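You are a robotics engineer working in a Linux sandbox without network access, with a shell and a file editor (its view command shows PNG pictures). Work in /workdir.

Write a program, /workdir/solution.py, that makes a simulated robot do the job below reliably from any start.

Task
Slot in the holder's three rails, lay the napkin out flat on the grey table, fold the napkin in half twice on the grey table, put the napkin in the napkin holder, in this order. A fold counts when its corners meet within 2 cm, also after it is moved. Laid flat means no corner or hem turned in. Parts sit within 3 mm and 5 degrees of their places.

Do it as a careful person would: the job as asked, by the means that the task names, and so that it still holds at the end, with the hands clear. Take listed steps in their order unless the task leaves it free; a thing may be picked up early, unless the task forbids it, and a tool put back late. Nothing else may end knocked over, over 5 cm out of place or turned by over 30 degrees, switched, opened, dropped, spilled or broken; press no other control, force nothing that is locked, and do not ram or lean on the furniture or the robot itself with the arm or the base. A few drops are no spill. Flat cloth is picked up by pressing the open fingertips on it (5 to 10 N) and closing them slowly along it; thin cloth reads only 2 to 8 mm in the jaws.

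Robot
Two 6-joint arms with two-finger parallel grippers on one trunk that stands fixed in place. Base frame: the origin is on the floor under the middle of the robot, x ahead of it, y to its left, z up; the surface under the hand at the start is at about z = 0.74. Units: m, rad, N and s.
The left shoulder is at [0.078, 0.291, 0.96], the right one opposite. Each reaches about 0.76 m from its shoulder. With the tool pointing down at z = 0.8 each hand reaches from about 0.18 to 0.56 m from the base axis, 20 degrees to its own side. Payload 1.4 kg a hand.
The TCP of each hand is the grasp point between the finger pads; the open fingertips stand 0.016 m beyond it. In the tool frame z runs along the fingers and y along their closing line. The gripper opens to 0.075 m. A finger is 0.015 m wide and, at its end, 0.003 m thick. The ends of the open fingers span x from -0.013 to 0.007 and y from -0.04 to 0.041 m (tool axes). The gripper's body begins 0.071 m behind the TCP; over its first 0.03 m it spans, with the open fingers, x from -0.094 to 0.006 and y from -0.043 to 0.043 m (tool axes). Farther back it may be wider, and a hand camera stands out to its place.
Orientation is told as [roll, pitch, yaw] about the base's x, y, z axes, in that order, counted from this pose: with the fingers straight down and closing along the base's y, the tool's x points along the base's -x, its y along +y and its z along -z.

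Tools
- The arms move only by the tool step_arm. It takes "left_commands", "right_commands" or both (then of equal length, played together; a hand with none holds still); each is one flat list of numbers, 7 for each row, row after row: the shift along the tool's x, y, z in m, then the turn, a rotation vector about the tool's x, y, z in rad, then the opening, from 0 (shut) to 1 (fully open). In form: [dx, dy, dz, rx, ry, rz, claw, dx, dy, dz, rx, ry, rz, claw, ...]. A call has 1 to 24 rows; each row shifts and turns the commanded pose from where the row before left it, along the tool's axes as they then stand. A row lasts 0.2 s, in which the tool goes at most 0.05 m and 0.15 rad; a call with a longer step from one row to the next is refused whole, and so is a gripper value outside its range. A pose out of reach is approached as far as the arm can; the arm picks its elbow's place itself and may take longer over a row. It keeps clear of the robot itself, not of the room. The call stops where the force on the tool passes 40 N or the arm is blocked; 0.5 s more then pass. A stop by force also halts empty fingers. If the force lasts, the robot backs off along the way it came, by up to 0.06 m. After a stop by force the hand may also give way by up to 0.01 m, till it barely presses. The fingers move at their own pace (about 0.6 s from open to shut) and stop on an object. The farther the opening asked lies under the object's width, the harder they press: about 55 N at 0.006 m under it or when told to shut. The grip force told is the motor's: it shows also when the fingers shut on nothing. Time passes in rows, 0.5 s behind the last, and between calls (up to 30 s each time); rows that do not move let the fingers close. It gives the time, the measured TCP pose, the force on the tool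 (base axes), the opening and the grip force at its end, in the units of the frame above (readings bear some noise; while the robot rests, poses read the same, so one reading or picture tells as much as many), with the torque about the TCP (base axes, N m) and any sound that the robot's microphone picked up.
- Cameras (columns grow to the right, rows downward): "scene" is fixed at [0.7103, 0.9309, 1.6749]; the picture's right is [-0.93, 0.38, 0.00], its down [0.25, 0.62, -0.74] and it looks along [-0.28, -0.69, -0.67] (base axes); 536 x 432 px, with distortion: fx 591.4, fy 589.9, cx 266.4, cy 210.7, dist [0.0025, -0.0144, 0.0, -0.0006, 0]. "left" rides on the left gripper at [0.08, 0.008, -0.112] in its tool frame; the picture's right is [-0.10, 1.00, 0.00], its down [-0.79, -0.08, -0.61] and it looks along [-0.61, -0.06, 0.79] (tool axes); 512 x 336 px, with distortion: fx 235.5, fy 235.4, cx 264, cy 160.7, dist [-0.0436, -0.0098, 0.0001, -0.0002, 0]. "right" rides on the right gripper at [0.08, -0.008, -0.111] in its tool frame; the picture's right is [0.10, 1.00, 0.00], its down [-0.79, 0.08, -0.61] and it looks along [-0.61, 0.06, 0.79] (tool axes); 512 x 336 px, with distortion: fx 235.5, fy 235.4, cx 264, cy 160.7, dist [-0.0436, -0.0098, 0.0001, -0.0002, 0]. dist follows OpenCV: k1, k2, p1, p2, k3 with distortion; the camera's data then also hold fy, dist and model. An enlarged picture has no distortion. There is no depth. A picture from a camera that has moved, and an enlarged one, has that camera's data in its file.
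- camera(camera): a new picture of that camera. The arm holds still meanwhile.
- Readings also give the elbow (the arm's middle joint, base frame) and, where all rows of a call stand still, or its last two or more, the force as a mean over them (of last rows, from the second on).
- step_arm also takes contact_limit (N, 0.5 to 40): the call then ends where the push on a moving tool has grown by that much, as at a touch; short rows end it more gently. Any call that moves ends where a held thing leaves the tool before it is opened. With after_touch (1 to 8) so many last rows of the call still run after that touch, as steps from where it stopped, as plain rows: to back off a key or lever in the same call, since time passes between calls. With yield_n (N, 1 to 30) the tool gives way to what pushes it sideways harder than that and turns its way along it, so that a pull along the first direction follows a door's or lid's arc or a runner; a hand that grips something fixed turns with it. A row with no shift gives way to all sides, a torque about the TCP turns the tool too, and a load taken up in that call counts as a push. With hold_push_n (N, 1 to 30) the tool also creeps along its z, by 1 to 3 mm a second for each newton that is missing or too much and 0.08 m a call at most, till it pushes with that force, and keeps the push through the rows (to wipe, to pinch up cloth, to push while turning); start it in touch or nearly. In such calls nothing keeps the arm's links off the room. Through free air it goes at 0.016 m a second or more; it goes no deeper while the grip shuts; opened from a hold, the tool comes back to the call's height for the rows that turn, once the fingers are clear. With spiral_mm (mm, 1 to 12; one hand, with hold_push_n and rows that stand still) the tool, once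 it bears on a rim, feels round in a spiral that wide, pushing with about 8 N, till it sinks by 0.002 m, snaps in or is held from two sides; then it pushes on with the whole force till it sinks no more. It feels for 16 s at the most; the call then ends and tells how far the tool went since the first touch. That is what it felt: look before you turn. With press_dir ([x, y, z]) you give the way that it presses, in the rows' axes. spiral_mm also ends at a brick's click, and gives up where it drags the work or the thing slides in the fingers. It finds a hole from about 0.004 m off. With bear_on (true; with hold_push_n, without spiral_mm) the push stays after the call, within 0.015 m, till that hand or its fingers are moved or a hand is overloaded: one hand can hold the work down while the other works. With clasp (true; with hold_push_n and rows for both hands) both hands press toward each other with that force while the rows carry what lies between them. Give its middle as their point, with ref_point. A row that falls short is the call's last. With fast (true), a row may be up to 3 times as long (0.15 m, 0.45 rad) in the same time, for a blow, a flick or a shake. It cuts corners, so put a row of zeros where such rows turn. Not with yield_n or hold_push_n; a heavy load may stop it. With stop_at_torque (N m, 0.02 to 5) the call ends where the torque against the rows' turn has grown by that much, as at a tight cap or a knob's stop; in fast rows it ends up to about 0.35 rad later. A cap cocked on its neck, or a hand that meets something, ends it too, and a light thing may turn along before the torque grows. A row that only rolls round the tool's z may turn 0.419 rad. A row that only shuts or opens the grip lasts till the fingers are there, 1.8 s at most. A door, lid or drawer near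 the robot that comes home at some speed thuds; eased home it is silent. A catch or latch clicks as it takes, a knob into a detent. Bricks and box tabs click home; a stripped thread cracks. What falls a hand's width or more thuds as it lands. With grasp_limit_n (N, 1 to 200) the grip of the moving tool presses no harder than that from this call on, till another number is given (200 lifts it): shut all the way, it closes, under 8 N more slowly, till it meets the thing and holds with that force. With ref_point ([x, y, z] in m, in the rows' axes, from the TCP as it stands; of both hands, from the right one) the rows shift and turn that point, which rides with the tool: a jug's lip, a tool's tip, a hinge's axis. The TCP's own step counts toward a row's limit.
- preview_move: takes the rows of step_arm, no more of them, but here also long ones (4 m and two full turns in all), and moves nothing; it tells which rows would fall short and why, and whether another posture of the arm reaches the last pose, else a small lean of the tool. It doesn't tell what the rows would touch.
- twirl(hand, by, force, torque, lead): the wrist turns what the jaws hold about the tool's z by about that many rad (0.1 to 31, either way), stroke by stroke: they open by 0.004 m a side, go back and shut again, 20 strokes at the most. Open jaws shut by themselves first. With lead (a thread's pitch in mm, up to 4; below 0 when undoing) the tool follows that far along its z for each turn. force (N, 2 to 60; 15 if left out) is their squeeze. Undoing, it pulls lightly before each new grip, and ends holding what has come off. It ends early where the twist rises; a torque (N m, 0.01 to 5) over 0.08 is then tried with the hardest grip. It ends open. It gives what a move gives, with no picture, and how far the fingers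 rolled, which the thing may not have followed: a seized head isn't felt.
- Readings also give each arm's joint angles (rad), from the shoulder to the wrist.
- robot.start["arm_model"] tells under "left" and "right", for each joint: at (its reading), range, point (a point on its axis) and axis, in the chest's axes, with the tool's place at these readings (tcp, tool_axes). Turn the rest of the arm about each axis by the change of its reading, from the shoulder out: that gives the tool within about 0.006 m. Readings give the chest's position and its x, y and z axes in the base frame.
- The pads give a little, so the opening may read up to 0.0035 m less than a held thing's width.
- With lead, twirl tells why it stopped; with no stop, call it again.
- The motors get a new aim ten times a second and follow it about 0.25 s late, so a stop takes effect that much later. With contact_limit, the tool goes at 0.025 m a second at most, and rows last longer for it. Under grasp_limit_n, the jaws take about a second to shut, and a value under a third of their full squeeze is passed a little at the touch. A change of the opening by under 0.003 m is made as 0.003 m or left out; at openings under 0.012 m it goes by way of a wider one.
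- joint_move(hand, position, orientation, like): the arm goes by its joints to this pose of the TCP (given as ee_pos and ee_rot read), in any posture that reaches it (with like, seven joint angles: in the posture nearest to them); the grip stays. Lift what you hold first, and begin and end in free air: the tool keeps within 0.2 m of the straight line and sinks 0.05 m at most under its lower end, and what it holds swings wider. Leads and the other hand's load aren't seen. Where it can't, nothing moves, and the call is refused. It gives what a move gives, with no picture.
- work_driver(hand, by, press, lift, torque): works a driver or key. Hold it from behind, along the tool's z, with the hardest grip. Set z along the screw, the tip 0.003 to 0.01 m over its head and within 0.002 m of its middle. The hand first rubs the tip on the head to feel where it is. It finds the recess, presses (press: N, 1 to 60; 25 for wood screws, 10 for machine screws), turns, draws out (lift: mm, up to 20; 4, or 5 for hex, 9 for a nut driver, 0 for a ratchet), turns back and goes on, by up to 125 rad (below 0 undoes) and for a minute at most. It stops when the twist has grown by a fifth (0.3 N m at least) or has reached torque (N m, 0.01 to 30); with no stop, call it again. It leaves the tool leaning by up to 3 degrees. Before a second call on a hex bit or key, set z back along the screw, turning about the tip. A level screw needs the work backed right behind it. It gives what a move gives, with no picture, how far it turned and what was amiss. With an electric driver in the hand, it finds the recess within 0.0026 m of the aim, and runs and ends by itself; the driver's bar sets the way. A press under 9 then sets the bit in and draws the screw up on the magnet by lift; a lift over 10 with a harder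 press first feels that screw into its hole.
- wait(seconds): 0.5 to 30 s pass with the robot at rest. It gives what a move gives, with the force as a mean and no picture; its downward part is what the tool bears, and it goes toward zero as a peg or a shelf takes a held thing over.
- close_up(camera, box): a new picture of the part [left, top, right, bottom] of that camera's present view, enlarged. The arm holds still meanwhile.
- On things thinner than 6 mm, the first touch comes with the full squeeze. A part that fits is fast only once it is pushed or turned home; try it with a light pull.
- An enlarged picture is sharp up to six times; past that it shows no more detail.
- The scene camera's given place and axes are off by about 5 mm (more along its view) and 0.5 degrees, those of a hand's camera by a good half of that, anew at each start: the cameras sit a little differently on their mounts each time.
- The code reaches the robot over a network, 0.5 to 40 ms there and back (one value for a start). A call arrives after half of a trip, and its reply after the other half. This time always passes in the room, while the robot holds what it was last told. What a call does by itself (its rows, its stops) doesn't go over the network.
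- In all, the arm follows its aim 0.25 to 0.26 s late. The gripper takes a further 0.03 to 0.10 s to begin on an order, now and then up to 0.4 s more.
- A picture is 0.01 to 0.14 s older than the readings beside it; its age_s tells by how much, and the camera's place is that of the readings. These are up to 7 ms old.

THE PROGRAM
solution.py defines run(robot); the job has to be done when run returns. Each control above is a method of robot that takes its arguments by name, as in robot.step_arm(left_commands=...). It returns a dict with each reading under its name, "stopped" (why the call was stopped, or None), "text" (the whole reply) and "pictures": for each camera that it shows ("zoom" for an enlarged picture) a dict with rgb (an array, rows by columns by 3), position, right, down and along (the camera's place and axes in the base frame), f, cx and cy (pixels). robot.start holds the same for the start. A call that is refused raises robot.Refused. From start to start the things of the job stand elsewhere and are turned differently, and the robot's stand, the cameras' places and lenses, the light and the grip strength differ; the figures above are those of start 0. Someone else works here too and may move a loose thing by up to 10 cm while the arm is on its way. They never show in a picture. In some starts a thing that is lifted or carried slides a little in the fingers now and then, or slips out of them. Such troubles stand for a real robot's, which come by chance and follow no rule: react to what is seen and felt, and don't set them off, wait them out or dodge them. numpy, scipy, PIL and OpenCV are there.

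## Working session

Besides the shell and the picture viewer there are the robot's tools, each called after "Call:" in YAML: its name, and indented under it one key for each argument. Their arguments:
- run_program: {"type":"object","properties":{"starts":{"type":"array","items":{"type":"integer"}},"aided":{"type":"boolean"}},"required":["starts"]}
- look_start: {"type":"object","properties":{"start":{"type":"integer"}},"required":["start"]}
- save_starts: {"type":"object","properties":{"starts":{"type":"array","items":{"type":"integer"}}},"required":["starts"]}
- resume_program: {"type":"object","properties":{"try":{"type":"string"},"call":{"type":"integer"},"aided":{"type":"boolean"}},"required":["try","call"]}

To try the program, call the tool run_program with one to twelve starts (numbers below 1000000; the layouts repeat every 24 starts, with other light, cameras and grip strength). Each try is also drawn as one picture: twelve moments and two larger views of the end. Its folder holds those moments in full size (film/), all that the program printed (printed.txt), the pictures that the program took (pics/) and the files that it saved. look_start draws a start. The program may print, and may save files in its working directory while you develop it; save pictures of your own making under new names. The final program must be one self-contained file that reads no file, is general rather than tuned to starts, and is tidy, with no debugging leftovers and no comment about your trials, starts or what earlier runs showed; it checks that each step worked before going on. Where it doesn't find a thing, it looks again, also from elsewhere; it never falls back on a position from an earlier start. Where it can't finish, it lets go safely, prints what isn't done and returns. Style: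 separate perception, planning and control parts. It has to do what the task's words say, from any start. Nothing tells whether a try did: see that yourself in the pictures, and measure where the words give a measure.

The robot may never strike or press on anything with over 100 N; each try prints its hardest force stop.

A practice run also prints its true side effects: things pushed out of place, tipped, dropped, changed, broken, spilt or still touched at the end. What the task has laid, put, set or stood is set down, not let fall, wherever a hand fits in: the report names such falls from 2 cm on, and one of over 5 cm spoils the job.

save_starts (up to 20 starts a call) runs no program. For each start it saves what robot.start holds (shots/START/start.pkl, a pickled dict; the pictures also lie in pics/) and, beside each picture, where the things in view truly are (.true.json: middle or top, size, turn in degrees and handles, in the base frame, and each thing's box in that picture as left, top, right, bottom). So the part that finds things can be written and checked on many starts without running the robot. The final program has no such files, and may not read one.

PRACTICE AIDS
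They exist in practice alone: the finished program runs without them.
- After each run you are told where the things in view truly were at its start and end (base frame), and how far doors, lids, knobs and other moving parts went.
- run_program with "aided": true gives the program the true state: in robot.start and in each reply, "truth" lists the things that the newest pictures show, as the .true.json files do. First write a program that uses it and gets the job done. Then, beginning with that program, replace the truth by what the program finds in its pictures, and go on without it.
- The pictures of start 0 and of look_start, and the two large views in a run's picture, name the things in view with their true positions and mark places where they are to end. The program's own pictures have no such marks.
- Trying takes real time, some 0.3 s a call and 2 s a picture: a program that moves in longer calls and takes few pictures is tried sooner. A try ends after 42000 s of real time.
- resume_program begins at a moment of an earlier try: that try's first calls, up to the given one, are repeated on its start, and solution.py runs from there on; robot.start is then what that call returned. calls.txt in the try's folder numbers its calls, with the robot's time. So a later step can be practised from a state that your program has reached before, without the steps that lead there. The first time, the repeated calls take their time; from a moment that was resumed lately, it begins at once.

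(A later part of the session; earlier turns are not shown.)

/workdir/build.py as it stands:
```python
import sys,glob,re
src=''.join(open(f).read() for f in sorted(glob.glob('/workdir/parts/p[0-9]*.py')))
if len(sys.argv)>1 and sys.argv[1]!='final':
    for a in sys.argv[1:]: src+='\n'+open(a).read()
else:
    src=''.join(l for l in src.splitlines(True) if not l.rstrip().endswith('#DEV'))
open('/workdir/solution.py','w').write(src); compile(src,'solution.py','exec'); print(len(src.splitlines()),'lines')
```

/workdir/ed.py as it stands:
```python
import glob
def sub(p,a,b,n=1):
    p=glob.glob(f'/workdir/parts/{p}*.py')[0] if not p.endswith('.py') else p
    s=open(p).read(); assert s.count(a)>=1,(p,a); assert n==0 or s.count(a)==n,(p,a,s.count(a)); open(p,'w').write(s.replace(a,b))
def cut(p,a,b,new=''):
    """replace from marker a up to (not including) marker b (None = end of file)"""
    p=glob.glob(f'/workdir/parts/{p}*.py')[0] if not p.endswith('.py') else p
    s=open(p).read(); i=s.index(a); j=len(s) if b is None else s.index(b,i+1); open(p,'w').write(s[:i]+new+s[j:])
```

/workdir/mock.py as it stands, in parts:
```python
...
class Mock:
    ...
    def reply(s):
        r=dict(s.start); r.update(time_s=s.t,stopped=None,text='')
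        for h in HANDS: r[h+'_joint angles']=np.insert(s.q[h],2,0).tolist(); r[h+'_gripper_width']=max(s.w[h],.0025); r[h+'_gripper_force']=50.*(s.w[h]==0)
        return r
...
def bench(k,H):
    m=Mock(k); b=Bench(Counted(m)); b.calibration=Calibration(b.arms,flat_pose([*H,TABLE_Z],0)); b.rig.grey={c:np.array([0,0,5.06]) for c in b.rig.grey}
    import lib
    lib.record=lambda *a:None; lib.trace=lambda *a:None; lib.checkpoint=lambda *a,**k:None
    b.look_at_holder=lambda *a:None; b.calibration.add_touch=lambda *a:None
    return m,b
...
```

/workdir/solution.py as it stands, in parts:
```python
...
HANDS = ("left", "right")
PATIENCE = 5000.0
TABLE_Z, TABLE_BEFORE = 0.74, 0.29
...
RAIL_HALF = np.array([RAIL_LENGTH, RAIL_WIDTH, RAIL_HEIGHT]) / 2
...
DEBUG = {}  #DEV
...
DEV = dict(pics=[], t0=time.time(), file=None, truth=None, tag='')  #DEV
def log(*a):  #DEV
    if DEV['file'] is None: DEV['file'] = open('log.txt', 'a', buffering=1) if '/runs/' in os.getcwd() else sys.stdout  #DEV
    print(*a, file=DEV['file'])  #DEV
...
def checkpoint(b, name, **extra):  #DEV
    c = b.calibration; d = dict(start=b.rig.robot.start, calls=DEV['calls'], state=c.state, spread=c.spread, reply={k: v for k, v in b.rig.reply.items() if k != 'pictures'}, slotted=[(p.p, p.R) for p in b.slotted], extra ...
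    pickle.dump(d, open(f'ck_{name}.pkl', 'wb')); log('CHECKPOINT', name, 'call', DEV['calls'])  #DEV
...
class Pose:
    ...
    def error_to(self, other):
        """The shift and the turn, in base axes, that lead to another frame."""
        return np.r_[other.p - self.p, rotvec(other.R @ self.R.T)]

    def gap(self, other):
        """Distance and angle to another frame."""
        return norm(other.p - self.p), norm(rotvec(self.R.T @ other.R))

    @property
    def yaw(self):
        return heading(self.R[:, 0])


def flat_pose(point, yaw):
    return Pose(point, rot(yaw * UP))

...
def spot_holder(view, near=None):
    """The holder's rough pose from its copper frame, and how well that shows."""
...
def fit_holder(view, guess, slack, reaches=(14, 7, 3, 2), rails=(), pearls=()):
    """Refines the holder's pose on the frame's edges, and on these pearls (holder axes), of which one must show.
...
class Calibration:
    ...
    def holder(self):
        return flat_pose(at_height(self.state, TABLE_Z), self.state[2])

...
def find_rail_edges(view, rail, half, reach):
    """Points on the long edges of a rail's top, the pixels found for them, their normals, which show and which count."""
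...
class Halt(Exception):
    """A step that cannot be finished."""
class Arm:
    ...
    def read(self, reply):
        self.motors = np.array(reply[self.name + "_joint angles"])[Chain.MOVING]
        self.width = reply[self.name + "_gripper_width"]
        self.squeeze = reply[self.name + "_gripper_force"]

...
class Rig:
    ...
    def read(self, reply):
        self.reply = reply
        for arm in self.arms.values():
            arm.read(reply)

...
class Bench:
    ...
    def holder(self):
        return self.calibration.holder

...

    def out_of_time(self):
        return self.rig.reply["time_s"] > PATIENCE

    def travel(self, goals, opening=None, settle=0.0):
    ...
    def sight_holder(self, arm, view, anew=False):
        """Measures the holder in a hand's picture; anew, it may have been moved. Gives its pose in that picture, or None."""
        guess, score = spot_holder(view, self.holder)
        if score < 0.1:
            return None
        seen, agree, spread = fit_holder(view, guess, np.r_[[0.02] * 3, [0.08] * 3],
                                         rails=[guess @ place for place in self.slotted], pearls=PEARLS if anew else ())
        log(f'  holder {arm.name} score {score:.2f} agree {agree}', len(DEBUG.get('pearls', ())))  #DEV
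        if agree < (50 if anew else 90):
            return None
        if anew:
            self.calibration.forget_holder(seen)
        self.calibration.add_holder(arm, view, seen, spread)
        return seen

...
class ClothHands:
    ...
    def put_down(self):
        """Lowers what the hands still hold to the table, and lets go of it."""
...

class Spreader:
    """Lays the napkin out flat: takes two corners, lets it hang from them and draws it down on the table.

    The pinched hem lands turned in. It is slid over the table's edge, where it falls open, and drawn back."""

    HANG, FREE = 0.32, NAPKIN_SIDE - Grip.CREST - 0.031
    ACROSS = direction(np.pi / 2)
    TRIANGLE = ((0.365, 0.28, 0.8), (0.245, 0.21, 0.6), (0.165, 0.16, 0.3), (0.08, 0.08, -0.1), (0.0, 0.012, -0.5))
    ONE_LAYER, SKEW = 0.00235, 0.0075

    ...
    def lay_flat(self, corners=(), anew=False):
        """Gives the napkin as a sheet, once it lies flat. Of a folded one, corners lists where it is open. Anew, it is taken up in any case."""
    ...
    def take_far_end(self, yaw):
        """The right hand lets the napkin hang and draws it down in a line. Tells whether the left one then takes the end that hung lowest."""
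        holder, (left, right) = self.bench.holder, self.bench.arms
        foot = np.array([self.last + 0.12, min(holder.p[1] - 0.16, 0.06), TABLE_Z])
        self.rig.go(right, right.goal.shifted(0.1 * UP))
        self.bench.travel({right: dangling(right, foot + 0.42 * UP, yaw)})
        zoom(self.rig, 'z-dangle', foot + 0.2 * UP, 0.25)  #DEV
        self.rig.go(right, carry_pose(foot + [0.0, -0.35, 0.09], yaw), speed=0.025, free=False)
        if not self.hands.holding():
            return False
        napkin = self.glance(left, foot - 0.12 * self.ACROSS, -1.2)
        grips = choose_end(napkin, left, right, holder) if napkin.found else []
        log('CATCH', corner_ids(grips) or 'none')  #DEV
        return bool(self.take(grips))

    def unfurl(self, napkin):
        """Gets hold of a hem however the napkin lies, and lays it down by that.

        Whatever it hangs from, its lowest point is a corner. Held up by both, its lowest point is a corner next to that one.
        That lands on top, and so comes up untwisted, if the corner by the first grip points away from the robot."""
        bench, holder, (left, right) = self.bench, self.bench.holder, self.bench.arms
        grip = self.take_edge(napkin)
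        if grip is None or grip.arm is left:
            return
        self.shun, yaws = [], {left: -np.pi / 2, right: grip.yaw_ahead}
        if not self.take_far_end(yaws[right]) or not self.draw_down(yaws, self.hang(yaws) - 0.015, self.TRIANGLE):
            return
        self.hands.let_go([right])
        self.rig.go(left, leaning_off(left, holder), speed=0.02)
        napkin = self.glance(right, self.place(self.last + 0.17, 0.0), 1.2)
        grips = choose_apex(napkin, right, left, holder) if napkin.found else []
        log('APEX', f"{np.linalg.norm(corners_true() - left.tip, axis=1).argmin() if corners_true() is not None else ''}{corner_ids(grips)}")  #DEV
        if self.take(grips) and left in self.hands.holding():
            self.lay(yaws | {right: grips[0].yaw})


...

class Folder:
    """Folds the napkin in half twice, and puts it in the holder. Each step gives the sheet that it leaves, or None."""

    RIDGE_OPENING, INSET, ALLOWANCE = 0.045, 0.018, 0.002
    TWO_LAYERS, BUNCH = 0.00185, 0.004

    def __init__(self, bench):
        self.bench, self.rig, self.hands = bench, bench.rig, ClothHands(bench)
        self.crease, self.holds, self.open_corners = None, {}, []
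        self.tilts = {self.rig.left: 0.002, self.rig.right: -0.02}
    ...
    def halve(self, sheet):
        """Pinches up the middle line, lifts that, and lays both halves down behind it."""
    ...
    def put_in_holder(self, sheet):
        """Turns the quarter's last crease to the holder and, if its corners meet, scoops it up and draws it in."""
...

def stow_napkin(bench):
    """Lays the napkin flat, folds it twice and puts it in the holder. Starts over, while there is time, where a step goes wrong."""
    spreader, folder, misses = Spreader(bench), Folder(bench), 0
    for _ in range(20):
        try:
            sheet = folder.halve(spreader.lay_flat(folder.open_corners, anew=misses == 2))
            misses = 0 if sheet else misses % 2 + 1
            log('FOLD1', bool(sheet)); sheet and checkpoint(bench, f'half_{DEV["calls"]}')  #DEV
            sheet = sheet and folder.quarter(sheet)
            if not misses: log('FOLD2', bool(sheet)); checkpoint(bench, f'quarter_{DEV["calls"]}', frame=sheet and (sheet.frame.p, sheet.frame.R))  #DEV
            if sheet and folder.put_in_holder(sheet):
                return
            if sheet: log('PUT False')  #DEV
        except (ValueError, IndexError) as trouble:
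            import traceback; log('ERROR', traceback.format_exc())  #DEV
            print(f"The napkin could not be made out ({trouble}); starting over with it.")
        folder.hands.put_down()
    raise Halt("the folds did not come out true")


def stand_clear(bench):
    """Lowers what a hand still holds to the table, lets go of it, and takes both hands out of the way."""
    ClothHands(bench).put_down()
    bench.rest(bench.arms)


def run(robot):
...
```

View /workdir/view/a.png

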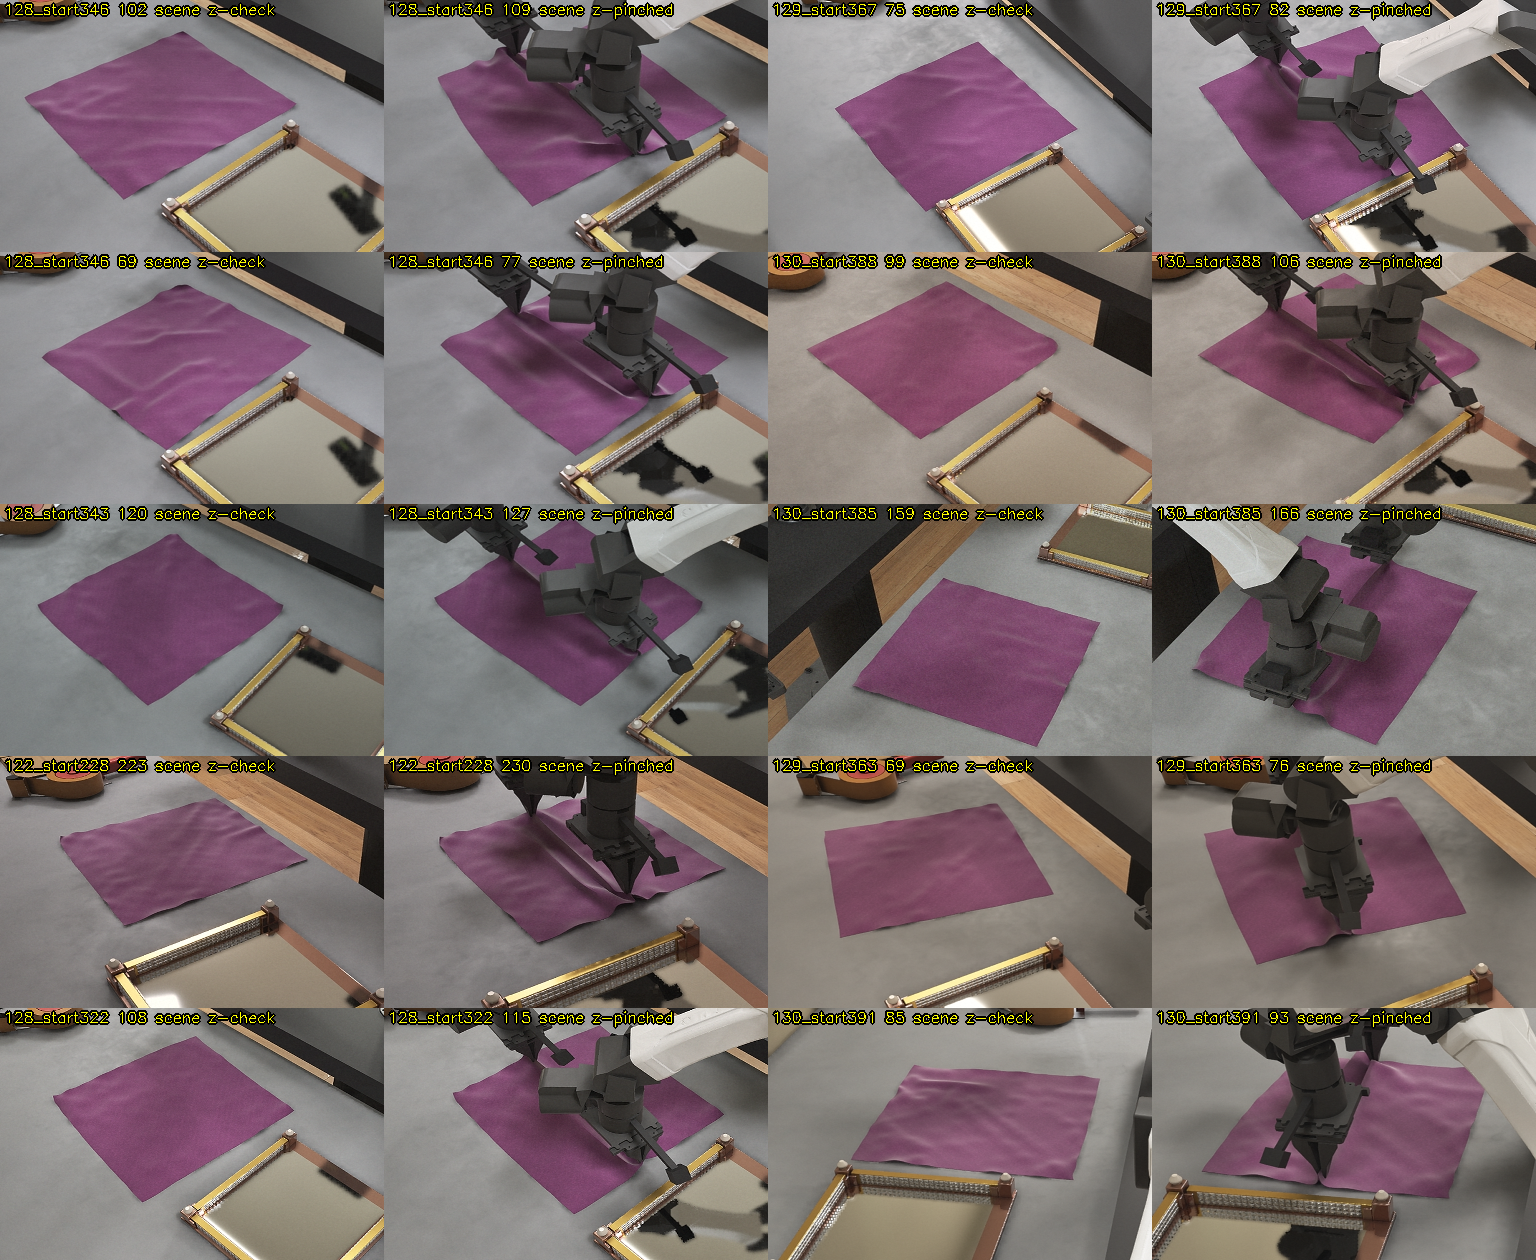

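```bash
cd /workdir && cat > lint.py <<'E'
import ast,re,builtins,symtable,collections
src=open('solution.py').read(); tree=ast.parse(src)
words=collections.Counter(n.id if isinstance(n,ast.Name) else n.attr for n in ast.walk(tree) if isinstance(n,(ast.Name,ast.Attribute)) and isinstance(n.ctx,ast.Load))
top=symtable.symtable(src,'s','exec'); G={s.get_name() for s in top.get_symbols() if s.is_assigned() or s.is_imported() or s.is_namespace()}
def walk(t):
    for s in t.get_symbols():
        if s.is_global() and s.is_referenced() and s.get_name() not in G and not hasattr(builtins,s.get_name()): print('UNDEFINED',t.get_name(),s.get_name())
    for c in t.get_children(): walk(c)
walk(top)
stored=set()
for n in ast.walk(tree):
    if isinstance(n,(ast.FunctionDef,ast.ClassDef)):
        stored.add(n.name)
        if not words[n.name] and not n.name.startswith('__'): print('unused def',n.name)
    if isinstance(n,ast.Attribute) and isinstance(n.ctx,ast.Store):
        stored.add(n.attr)
        if not words[n.attr]: print('unused attr',n.attr,n.lineno)
    if isinstance(n,ast.Name) and isinstance(n.ctx,ast.Store):
        stored.add(n.id)
        if n.id.isupper() and not words[n.id]: print('unused const',n.id)
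    if isinstance(n,(ast.Import,ast.ImportFrom)):
        for a in n.names:
            if not words[a.asname or a.name]: print('unused import',a.name)
    if isinstance(n,ast.FunctionDef):
        loads={m.id for m in ast.walk(n) if isinstance(m,ast.Name) and isinstance(m.ctx,ast.Load)}
        for name in {m.id for m in ast.walk(n) if isinstance(m,ast.Name) and isinstance(m.ctx,ast.Store)}|{a.arg for a in n.args.args+n.args.kwonlyargs}:
            if name not in loads and name not in('_','self'): print('unused local',n.name,name)
for n in ast.walk(tree):
    if isinstance(n,ast.Attribute) and isinstance(n.value,ast.Name) and n.value.id in('self','bench','rig','arm','sheet','turn','crease','grip','napkin','view','folder','hands') and n.attr not in stored: print('NO ATTR',n.attr,n.lineno)
print('longest',sorted(map(len,src.splitlines()))[-8:], 'lines',len(src.splitlines())); print(re.findall(r'.*(?:DEV|DEBUG|log\(|truth|trial).*',src)); print([l for l in src.splitlines() if '#' in l and '====' not in l])
E
python build.py final && python lint.py; grep -v "#DEV$" parts/p76*
```

```text
3126 lines
unused local rail_offsets normal
unused local move track
unused local place_scene_camera score
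unused local unfurl bench
longest [149, 150, 150, 151, 152, 152, 157, 160] lines 3126
['        logs = np.log(cv2.GaussianBlur(self.rgb.astype(np.float32), (0, 0), 0.6 if level > 80 else 0.9) + np.float32(0.05 * level))', '        trials = colours[::max(1, len(colours) // 150)]', '        near = np.abs(trials[:, None, :2] - colours[None, :, :2]).max(axis=2) < 0.02', '    shade = np.log(view.rgb.sum(axis=2, dtype=np.float32) + 10)', '    shade = view.sample(np.log(view.rgb.sum(axis=2, dtype=np.float32) + 30), pixels)', '    return 2.25 * np.log(np.clip(corner.flaw, 0.8, 4.5)) + sum(cost for place, cost in shun if norm(corner.point - place) < 0.06)']
['# The holder, measured from the middle of its underside.', '# Geometry', '# Perception: pictures and colours', '# Perception: the holder', '# Perception: where the hands truly are', '# Perception: the rails', '# Perception: the napkin', '# Planning: what the arms can reach', '# Planning: where to take the napkin', '# Planning: the folds', '# Planning: taking rails and slotting them in', '# Control: the arms', '# The job: looking round', '# The job: handling cloth', '# The job: the rails', '# The job: from start to end']


# =============================================================================
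# The job: the rails
# =============================================================================

class RailFitter:
    """Takes the rails from the table with the left hand and slots them into the holder."""

    ON_TABLE = np.array([0.015, 0.01, 0.002, 0.005, 0.005, 0.05])
    IN_HAND = np.array([0.008, 0.002, 0.001, 0.003, 0.005, 0.005])
    HOLDER_NEAR = np.array([0.008, 0.008, 0.002, 0.008, 0.008, 0.015])
    NOT_ALONG = np.array([0, 1, 1, 1, 1, 1])
    PITCH = 0.14

    def __init__(self, bench):
        self.bench, self.rig, self.arm = bench, bench.rig, bench.rig.left
        self.views, self.others, self.parked = [], [], []

    def fit_all(self):
        for _ in range(14):
            empty = self.inspect()
            if not empty:
                return
            rail, half = self.find_loose()
            self.others = [other for other in self.others if not same_rail(rail, other)]
            if half is LYING_HALF:
                self.stand_up(rail)
            elif self.pick(rail, RAIL_GRIP, RAIL_HALF):
                if self.on_holder(rail):
                    self.set_down(self.arm)
                else:
                    self.insert(empty[0])
        raise Halt("a rail would not go into its slot")

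    def on_holder(self, rail):
        return np.abs(self.bench.holder.inverse() @ rail.p)[:2].max() < BASE_HALF + 0.008

    def inspect(self, needed=2):
        """Looks at the holder. Gives the slots in which fewer pictures than needed show a rail."""
        sights, votes = [], np.zeros(len(SLOTS), int)
        for yaw in (-1.45, 0.0, -0.75):
            if len(sights) < 2 or needed - 1 in votes:
                sights.append(self.bench.look_at_holder(self.arm, yaw))
                votes += [is_seated(sights[-1][0], sights[-1][1] @ slot.place) for slot in SLOTS]
        self.views = [view for view, _ in sights]
        self.bench.slotted = [slot.place for slot, count in zip(SLOTS, votes) if count >= needed]
        return [slot for slot in SLOTS if slot.place not in self.bench.slotted]

    def rails_in(self, view, half, on_holder):
        """Scores and poses of the rails that show on the holder or on the table, other than those that are slotted in."""
        holder = self.bench.holder
        floor = TABLE_Z + on_holder * (BASE_TOP + 0.005 * (half is RAIL_HALF))
        return [(score, rail) for score, rail in spot_rails(view, holder.p - [0.1, 0.0, 0.0], floor, half)
                if self.on_holder(rail) == on_holder
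                and not any(hidden_by(holder @ place, RAIL_HALF + 0.012, view.pose.p, rail.p[None] + half * UP)[0]
                            for place in self.bench.slotted)
                and (half is LYING_HALF or fit_rail(view, rail, self.ON_TABLE) is not None)]

    def find_loose(self):
        """The rail to take next, and its half sizes as it stands or lies. Those that are astray come first."""
        bench, arm = self.bench, self.arm
        strays = self.parked + [rail for view in self.views for _, rail in self.rails_in(view, RAIL_HALF, True)]
        self.parked, doubted, standing, lying = [], [], [], []
        for shift in ((-0.2, 0.06, 0.0), (-0.2, -0.1, 0.0), (-0.1, -0.22, 0.0), (0.02, -0.1, 0.0), (-0.12, 0.18, 0.0)):
            pose = view_pose(arm, bench.holder.p + shift, -np.pi / 2, 0.33, 0.45)
            if pose is None:
                continue
            bench.travel({arm: pose}, JAW_TRAVEL)
            self.views.append(self.rig.look(arm.name))
            self.others = [rail for _, rail in self.rails_in(self.views[-1], RAIL_HALF, False)]
            standing, lying = standing + self.others, []
            if len(self.others) + len(bench.slotted) < len(SLOTS):
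                lying = sorted((sighting for view in self.views for on_holder in (True, False)
                                for sighting in self.rails_in(view, LYING_HALF, on_holder)), key=lambda sighting: -sighting[0])
            for rail in strays + [rail for _, rail in lying[:4]] + sorted(self.others, key=lambda rail: -rail.p[0]):
                if not any(same_rail(rail, other) for other in doubted):
                    found = self.examine(rail)
                    if found is not None or any(rail is seen and score > 0.92 for score, seen in lying):
                        return found or (rail, LYING_HALF)
                    doubted.append(rail)
        for rail, other in itertools.combinations(standing, 2):
            if same_rail(rail, other):
                return rail, RAIL_HALF
        if lying and lying[0][0] > 0.7:
            return lying[0][1], LYING_HALF
        raise Halt("a rail was not found")

    def examine(self, rail):
        """Looks down along a rail that was spotted. Gives its pose and half sizes, or None if there is none to take."""
        arm = self.arm
        yaws = sorted((wrap(rail.yaw), wrap(rail.yaw + np.pi)), key=lambda yaw: abs(yaw + 0.3))
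        poses = (view_pose(arm, np.maximum(rail.p, [NEAREST_X + 0.01, -1, 0]), yaw, 0.3, 0.35) for yaw in yaws)
        pose = next((pose for pose in poses if pose is not None), None)
        if pose is None:
            return None
        self.bench.travel({arm: pose}, JAW_TRAVEL)
        self.views.append(self.rig.look(arm.name))
        found = [(score, seen, half) for half in (RAIL_HALF, LYING_HALF) for on_holder in (True, False)
                 for score, seen in self.rails_in(self.views[-1], half, on_holder) if same_rail(rail, seen) and score > 0.62]
        return max(found, key=lambda sighting: sighting[0] - 10 * abs(rail.inverse() @ sighting[1].p)[1])[1:] if found else None

    def grasp(self, arm, rail, grip, half, slack=ON_TABLE):
        """Hovers over the rail, aims by sight if it stands, and shuts the jaws on it. Tells whether they hold it."""
        rig, roll = self.rig, grip_roll(arm, rail, grip) or 0.0
        self.bench.travel({arm: backed_off(rail @ rolled(grip, roll), 0.08)}, 3 * half[1] + 0.01)
        for back in (0.025, 0.0):
            if half is RAIL_HALF:
                seen = fit_rail(rig.look(arm.name), rail, slack, half, (14, 6, 3))
                if seen is None and back > 0:
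                    return False
                local = rail.inverse() @ (seen or rail)
                rail = rail @ flat_pose(at_height(local.p, 0.0), local.yaw)
                roll = grip_roll(arm, rail, grip) or roll
            rig.go(arm, backed_off(rail @ rolled(grip, roll), back), speed=0.02, settle=0.002)
        if norm((rail @ grip @ FINGERTIP - arm.tip) * [1, 1, 0.4]) > 0.008:
            rig.go(arm, backed_off(arm.pose, 0.05), speed=0.02)
            return False
        rig.move({arm: Way(opening=0.0)}, {arm: Way()})
        return arm.width > 1.2 * half[1]

    def pick(self, rail, grip, half):
        """Takes the rail and lifts it over the holder's posts. Tells whether the hand holds it."""
        arm = self.arm
        rail = rail_grasp(arm, rail, grip)
        if rail is None or not self.grasp(arm, rail, grip, half):
            return False
        self.rig.move({arm: Way(arm.goal.shifted(0.015 * UP))}, {arm: Way(arm.goal.shifted(0.062 * UP))}, speed=0.02)
        return arm.width > 1.2 * half[1]

    def set_down(self, arm):
        """Stands the rail that the arm holds on a bare patch of the table."""
        rig = self.rig
        place = bare_place(self.views, self.bench.holder, self.others, [arm, self.arm])
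        if place is None:
            raise Halt("there is no room to stand a rail on the table")
        self.bench.travel({arm: backed_off(place @ RAIL_GRIP, 0.07)})
        rig.move({arm: Way(backed_off(place @ RAIL_GRIP, 0.02))}, {arm: Way(backed_off(place @ RAIL_GRIP, -0.004), push=-2 * UP)},
                 speed=0.01, free=False)
        self.release(arm)
        self.parked = [place]

    def release(self, arm, opening=0.021, nudge=None):
        """Opens the jaws and draws them off. On the way, a fingertip tips a leaning rail upright along nudge."""
        arm.stay()
        self.rig.move({arm: Way(opening=opening)}, {arm: Way()}, speed=0.008, free=False)
        if nudge is not None:
            raised = backed_off(arm.goal, 0.008)
            pushed = raised.turned(0.08 * np.cross(nudge, UP), raised @ FINGERTIP).shifted(0.011 * nudge)
            self.rig.move({arm: Way(raised)}, {arm: Way(pushed)}, {arm: Way()}, speed=0.004, free=False)
        self.rig.move({arm: Way(backed_off(arm.goal, 0.02))}, {arm: Way(backed_off(arm.goal, 0.07))}, speed=0.02)

    def stand_up(self, rail):
        """Takes a rail that lies on its side, and hands it to the right hand, which stands it upright."""
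        giver, taker = self.arm, self.rig.right
        grip = next((grip for grip in LYING_GRIPS if rail_grasp(giver, rail, grip)), None)
        if grip is None or not self.pick(rail, grip, LYING_HALF):
            return
        offer = tip_pose([0.42, 0.03, TABLE_Z + 0.09], tool_axes(0.0, (0.0, -np.pi / 4)))
        self.bench.travel({giver: offer @ LYING_GRIPS[0].inverse() @ grip}, settle=0.002)
        held = giver.pose @ grip.inverse()
        held = held.turned(-np.sign(held.R[2, 1]) * np.pi / 2 * held.R[:, 0])
        if giver.width > 0.015 and self.grasp(taker, held, RAIL_GRIP, RAIL_HALF, self.ON_TABLE * self.NOT_ALONG):
            self.release(giver, 0.04)
            self.bench.rest([giver])
            self.set_down(taker)
        elif giver.width > 0.015:
            self.bench.rest([taker])
            self.set_down(giver)
        self.bench.rest([taker])

    def sight(self, slot, hold, slack=IN_HAND):
        """From close over the slot: the tool's pose in the held rail's axes, and the holder's pose. None for one not seen."""
        bench, arm = self.bench, self.arm
        view = self.rig.look(arm.name)
        rail = fit_rail(view, arm.pose @ Pose([hold.p[0], *RAIL_GRIP.p[1:]], RAIL_GRIP.R).inverse(), slack)
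        rails = [rail or arm.pose @ hold.inverse()] + [bench.holder @ place for place in bench.slotted]
        seen, agree, _ = fit_holder(view, bench.holder, self.HOLDER_NEAR, (7, 4, 2), rails, [slot.pearl])
        return rail and rail.inverse() @ arm.pose, seen if agree >= 20 else None

    def insert(self, slot):
        """Tips the held rail into the slot's mouth, one end after the other, and lets it slide down.

        Where that goes wrong, it stands the rail on the table again."""
        bench, rig, arm = self.bench, self.rig, self.arm
        hold, holder, sighted = RAIL_GRIP, bench.holder, [False, False]
        roll = slot.entry_roll(arm, holder, hold)
        side = np.sign(roll)

        def way(*where, push=(0.0, 0.0, 0.0)):
            return {arm: Way(holder @ slot.rail_at(*where) @ hold, push=(holder @ slot.place).R @ (np.array(push) * [1, side, 1]))}

        def astray(height):
            rail = (holder @ slot.place).inverse() @ arm.pose @ hold.inverse()
            return abs(rail.p[1]) + RAIL_HALF[0] * abs(rail.yaw) > 0.009 or rail.p[2] > height

        above = way(roll, self.PITCH, -0.003, 0.0, 0.036, -0.003)
        yaws = [tool_yaw(pose) for pose in (arm.goal, above[arm].pose)]
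        if np.ptp(yaws) > 2:
            rig.go(arm, carry_pose((arm.tip + above[arm].pose @ FINGERTIP) / 2 + 0.01 * UP, np.mean(yaws)), speed=0.03)
        rig.move(above, speed=0.03)
        for height in (0.018, 0.016):
            if arm.width < 0.007:
                return
            seen = self.sight(slot, hold)
            hold, holder, sighted = seen[0] or hold, seen[1] or holder, np.logical_or(sighted, [part is not None for part in seen])
            rig.move(way(roll, self.PITCH, -0.006, 0.0, height, -0.003), speed=0.012, settle=0.0013)
        if all(sighted):
            rig.move(way(roll, self.PITCH, -0.006, 0.0, 0.010, -0.003),
                     way(roll, self.PITCH, 0.001, 0.0, 0.001, -0.003, push=(1, 0, 0)),
                     way(roll, self.PITCH, 0.002, 0.001, -0.004, -0.005, push=(1.5, 0, -1)),
                     way(roll, self.PITCH, 0.003, 0.008, -0.006, -0.014, push=(2, 2, -1)), speed=0.004, free=False)
            rig.move(way(roll, -0.005, 0.004, 0.007, -0.006, -0.011, push=(2, 0.5, -1)), speed=0.004, free=False)
            rig.move(way(roll, -0.015, 0.002, 0.008, -0.007, 0.007, push=(0.5, 1.5, -2)), speed=0.003, free=False)
            seen = self.sight(slot, hold, self.IN_HAND * self.NOT_ALONG)
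            hold, holder = seen[0] or hold, seen[1] or holder
            upright = slot.reached(arm, holder, hold, 0.04 * side, -0.01)
            if not astray(0.024):
                if upright:
                    rig.move(way(0.02 * side, -0.01, 0.001, 0.008, -0.008, 0.002, push=(0, 1, -3)),
                             way(0.02 * side, 0.0, 0.0, 0.006, -0.0195, push=(0, 0, -4)), speed=0.005, free=False)
                if not upright or not astray(0.011):
                    self.release(arm, nudge=None if upright else -side * (holder @ slot.place).R[:, 1])
                    bench.slotted.append(slot.place)
                    return
        arm.stay()
        rig.go(arm, arm.goal.shifted(0.05 * UP), speed=0.012)
        self.set_down(arm)
```

```bash
cd /workdir && grep -n "normal" parts/p26* | head; python - <<'E'
from ed import *
bar='# '+'='*77+'\n'
sub('p74','\nclass Spreader:','\n'+bar+'# The job: laying the napkin out flat\n'+bar+'\nclass Spreader:')
sub('p78','\nclass Folder:','\n'+bar+'# The job: folding the napkin and putting it in the holder\n'+bar+'\nclass Folder:')
sub('p74','''        bench, holder, (left, right) = self.bench, self.bench.holder, self.bench.arms
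        grip = self.take_edge''','''        holder, (left, right) = self.bench.holder, self.bench.arms
        grip = self.take_edge''')
sub('p70','''        guess, score = spot_holder(view, self.holder)
        seen, agree, _ = fit_holder(view, guess, np.r_[[0.02] * 3, [0.009] * 3], reaches=(4, 3, 2))
        log(f'SCENE score {score:.2f} agree''','''        guess, _ = spot_holder(view, self.holder)
        seen, agree, _ = fit_holder(view, guess, np.r_[[0.02] * 3, [0.009] * 3], reaches=(4, 3, 2))
        log(f'SCENE agree''')
sub('p70','''    def out_of_time(self):
        return self.rig.reply["time_s"] > PATIENCE
''','''    @property
    def time(self):
        return self.rig.reply["time_s"]

    def out_of_time(self):
        return self.time > PATIENCE
''')
sub('p00','PATIENCE = 5000.0','PATIENCE = 5400.0')
cut('p90','def stow_napkin','def stand_clear','''def stow_napkin(bench):
    """Lays the napkin flat, folds it twice and puts it in the holder. Starts over, while there is time, where a step goes wrong."""
    spreader, folder, misses, troubles = Spreader(bench), Folder(bench), 0, 0
    while True:
        try:
            half = folder.halve(spreader.lay_flat(folder.open_corners, anew=misses == 2))
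            misses = 0 if half else misses % 2 + 1
            log('FOLD1', bool(half)); half and checkpoint(bench, f'half_{DEV["calls"]}')  #DEV
            quarter = half and folder.quarter(half)
            if half: log('FOLD2', bool(quarter))  #DEV
            if quarter and folder.put_in_holder(quarter):
                return
            if quarter: log('PUT False')  #DEV
            fault = "it did not get into the holder neatly" if quarter else f"its {'second' if half else 'first'} fold is not true"
        except (Halt, ValueError, IndexError) as trouble:
            import traceback; log('ERROR', traceback.format_exc())  #DEV
            fault = trouble if isinstance(trouble, Halt) else f"the napkin could not be made out ({trouble})"
            troubles += 1
            if troubles > 4 or bench.out_of_time():
                raise Halt(fault) from trouble
        print(f"Starting over with the napkin at {bench.time:.0f} s, as {fault}.")
        folder.hands.put_down()


''')
E
sed -n '/def stow_napkin/,$p' parts/p90* | tail -32 | head -12; python build.py final; grep -niE "\b(start|starts|run|runs|tried|observed|layout|experiment|sim)\b" solution.py | grep -E '"""|#' | cut -c1-150; sed -n '/^class View/,/^# Perception: the holder/p' solution.py | head -70
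```

```text
77:    """Points on the long edges of a rail's top, the pixels found for them, their normals, which show and which count."""
90:        model, found, normal, shown, good = find_rail_edges(local, rail, half, reach)
94:        rail, errors, _ = fit_edges(local, rail, model[good], found[good], normal[good], start, np.r_[1e-5, slack[1:]],
106:    model, found, normal, shown, good = find_rail_edges(view, rail, RAIL_HALF, 3)
                raise Halt(fault) from trouble
        print(f"Starting over with the napkin at {bench.time:.0f} s, as {fault}.")
        folder.hands.put_down()


def stand_clear(bench):
    """Lowers what a hand still holds to the table, lets go of it, and takes both hands out of the way."""
    ClothHands(bench).put_down()
    bench.rest(bench.arms)


def run(robot):
3142 lines
349:    """Points on the copper frame's edges as seen from eye (holder axes), their run and the copper's side."""
476:        """Starts the holder's place anew, for it has been moved."""
519:    """How well each point of a plan is the middle of a rail's gold top that runs along the rows."""
882:    """Whether a lower layer ends too far short of the hems, seen from low down at the open side, which runs along this frame's x.
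1138:    """A pinch of cloth next to a tip of its outline. It raises a pleat along the hem that runs most nearly toward `toward`.
1162:        """The hand's yaw at which the hem runs across, toward the other hand."""
1167:        """The hand's yaw, within the wrist's reach, at which the hem runs most nearly away from the robot."""
1418:    """A grip on the far end of the hem that runs from the other arm's corner, in a list that is empty if there is none."""
1447:    """Where the halved napkin is to lie for both hands to reach its near end: x runs along it, y from its crease to its hems."""
1490:    runs along it to the corner and takes both layers by their faces."""
1793:        """Runs legs, each a dict from arm to Way, the arms in step. speed is in metres a row.
1796:        is tried once more. Tells whether it ran to its end."""
2839:        The sheet's x runs across the middle line; the arm is surer of the near corner. Gives None if it sees neither."""
2907:        """The left hand lays its end of the crease on a finger of the right one, which runs up to that end and takes it.
3039:        so the finger runs along under it before the jaws shut."""
3098:# The job: from start to end
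3102:    """Lays the napkin flat, folds it twice and puts it in the holder. Starts over, while there is time, where a step goes wrong."""
class View:
    """A picture with its camera model. grey is the table's colour in that camera."""

    def __init__(self, picture, grey=None):
        self.rgb = picture["rgb"]
        axes = np.array([picture["right"], picture["down"], picture["along"]], float).T
        self.pose = Pose(picture["position"], Rotation.from_matrix(axes).as_matrix())
        self.focal = np.array([picture["f"], picture.get("fy", picture["f"])], float)
        self.centre = np.array([picture["cx"], picture["cy"]], float)
        self.dist = np.array(picture.get("dist", np.zeros(5)), float)
        self.size = np.array(self.rgb.shape[1::-1])
        level = max(np.percentile(self.rgb[..., 1], 75), 1.0) if grey is None else np.exp(grey[2])
        logs = np.log(cv2.GaussianBlur(self.rgb.astype(np.float32), (0, 0), 0.6 if level > 80 else 0.9) + np.float32(0.05 * level))
        red, blue = logs[..., 0] - logs[..., 1], logs[..., 2] - logs[..., 1]
        self.light = logs[..., 1]
        self.grey = self.table_colour(red, blue) if grey is None else grey
        self.red, self.blue = red - np.float32(self.grey[0]), blue - np.float32(self.grey[1])
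        self.light = self.light - np.float32(self.grey[2])
        self.hidden = np.zeros(self.light.shape, bool)

    def mark_fingers(self, tool, width):
        """Marks what the gripper that carries the camera hides."""
        parts = [[[0.018, y, z] for y in np.linspace(-0.052, 0.052, 5) for z in (-0.067, -0.1)]]
        parts += [[[x, side * (width / 2 + y), z] for x, y, z in FINGER_SHAPE] for side in (-1, 1)]
        self.mark_hulls(tool, [parts[0], parts[1] + parts[2]] if width < 0.02 else parts, 0.022)

    def mark_hulls(self, frame, parts, margin):
        """Marks what the hulls of these sets of points in a frame hide, and margin rad round them."""
        mask = np.zeros(self.light.shape, np.uint8)
        for part in parts:
            points = frame @ part
            points = points[self.faces(points, 0.3)]
            if len(points) > 2:
                cv2.fillConvexPoly(mask, cv2.convexHull(self.project(points).astype(np.int32)), 1)
        width = 2 * int(margin * self.focal[0]) + 1
        self.hidden |= cv2.dilate(mask, cv2.getStructuringElement(cv2.MORPH_ELLIPSE, (width, width))) > 0

    def mark_balls(self, balls):
        """Marks what balls, rows of x, y, z and radius, may hide."""
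        mask = self.hidden.astype(np.uint8)
        for centre, radius in zip(balls[:, :3], balls[:, 3] + 0.018):
            if self.faces(centre, 0.5):
                depth = (centre - self.pose.p) @ self.pose.R[:, 2]
                cv2.circle(mask, tuple(int(v) for v in self.project(centre)), int(self.focal[0] * radius / depth), 1, -1)
        self.hidden = mask > 0

    def table_colour(self, red, blue):
        """The commonest colour where the table in front of the robot must lie."""
        x, y = np.meshgrid(np.linspace(0.28, 0.72, 45), np.linspace(-0.55, 0.55, 110))
        pixels = self.project(np.c_[x.ravel(), y.ravel(), np.full(x.size, TABLE_Z)])
        u, v = np.round(pixels[self.shows(pixels)]).astype(int).T
        colours = np.c_[red[v, u], blue[v, u], self.light[v, u]]
        bright = np.percentile(self.light, 75)
        colours = colours[(np.abs(colours[:, :2]).max(axis=1) < 0.25) & (colours[:, 2] > bright - 0.5)
                          & (self.rgb[v, u].max(axis=1) < 245)]
        if len(colours) < 20:
            return np.array([0.0, 0.0, bright])
        trials = colours[::max(1, len(colours) // 150)]
        near = np.abs(trials[:, None, :2] - colours[None, :, :2]).max(axis=2) < 0.02
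        return np.median(colours[near[near.sum(axis=1).argmax()]], axis=0)

    def placed(self, pose):
        """The same picture, taken to be seen from another camera pose."""
        other = copy.copy(self)
        other.pose = pose
        return other

    def faces(self, points, cosine):
        """Which points lie within a cone round the camera's axis."""
        return (points - self.pose.p) @ self.pose.R[:, 2] > cosine * np.linalg.norm(points - self.pose.p, axis=-1)
```

```bash
cd /workdir && python - <<'E'
from ed import *
sub('p26','    model, found, normal, shown, good = find_rail_edges(view, rail, RAIL_HALF, 3)','    model, found, _, shown, good = find_rail_edges(view, rail, RAIL_HALF, 3)')
E
python build.py final && python lint.py | cut -c1-200 && python -c "import solution; print(solution.PATIENCE)" && rm -rf parts_131 __pycache__/solution* && cp -r parts parts_131 && cp solution.py final_131.py && tail -48 solution.py
```

```text
3142 lines
unused local move track
longest [149, 150, 150, 151, 152, 152, 157, 160] lines 3142
['        logs = np.log(cv2.GaussianBlur(self.rgb.astype(np.float32), (0, 0), 0.6 if level > 80 else 0.9) + np.float32(0.05 * level))', '        trials = colours[::max(1, len(colours) // 150)]', '    
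['# The holder, measured from the middle of its underside.', '# Geometry', '# Perception: pictures and colours', '# Perception: the holder', '# Perception: where the hands truly are', '# Perception: t
5400.0


# =============================================================================
# The job: from start to end
# =============================================================================

def stow_napkin(bench):
    """Lays the napkin flat, folds it twice and puts it in the holder. Starts over, while there is time, where a step goes wrong."""
    spreader, folder, misses, troubles = Spreader(bench), Folder(bench), 0, 0
    while True:
        try:
            half = folder.halve(spreader.lay_flat(folder.open_corners, anew=misses == 2))
            misses = 0 if half else misses % 2 + 1
            quarter = half and folder.quarter(half)
            if quarter and folder.put_in_holder(quarter):
                return
            fault = "it did not get into the holder neatly" if quarter else f"its {'second' if half else 'first'} fold is not true"
        except (Halt, ValueError, IndexError) as trouble:
            fault = trouble if isinstance(trouble, Halt) else f"the napkin could not be made out ({trouble})"
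            troubles += 1
            if troubles > 4 or bench.out_of_time():
                raise Halt(fault) from trouble
        print(f"Starting over with the napkin at {bench.time:.0f} s, as {fault}.")
        folder.hands.put_down()


def stand_clear(bench):
    """Lowers what a hand still holds to the table, lets go of it, and takes both hands out of the way."""
    ClothHands(bench).put_down()
    bench.rest(bench.arms)


def run(robot):
    bench, undone = Bench(robot), "the rails and the napkin"
    try:
        bench.find_holder()
        fitter = RailFitter(bench)
        fitter.fit_all()
        undone = "folding the napkin and putting it in the holder"
        stow_napkin(bench)
        undone = "the rails"
        if fitter.inspect(needed=1):
            raise Halt("a rail no longer shows in its slot")
    except (Halt, robot.Refused) as trouble:
        print(f"Not done: {undone}, as {trouble}.")
    else:
        print("Done: the rails are slotted in and the folded napkin lies in the holder.")
    stand_clear(bench)
```

```bash
cd /workdir && python - <<'E'
from ed import *
sub('p90','def run(robot):\n','def run(robot):\n    """Does the job, prints how far it got, and leaves the hands clear."""\n')
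sub('p00','PATIENCE = 5400.0\n','PATIENCE = 5400.0  # Seconds after which the napkin is not spread out again.\n')
E
python build.py final && python lint.py | head -2 && cp solution.py final_131.py && cp parts/* parts_131/
```

```text
3143 lines
unused local move track
longest [149, 150, 150, 151, 152, 152, 157, 160] lines 3143
```

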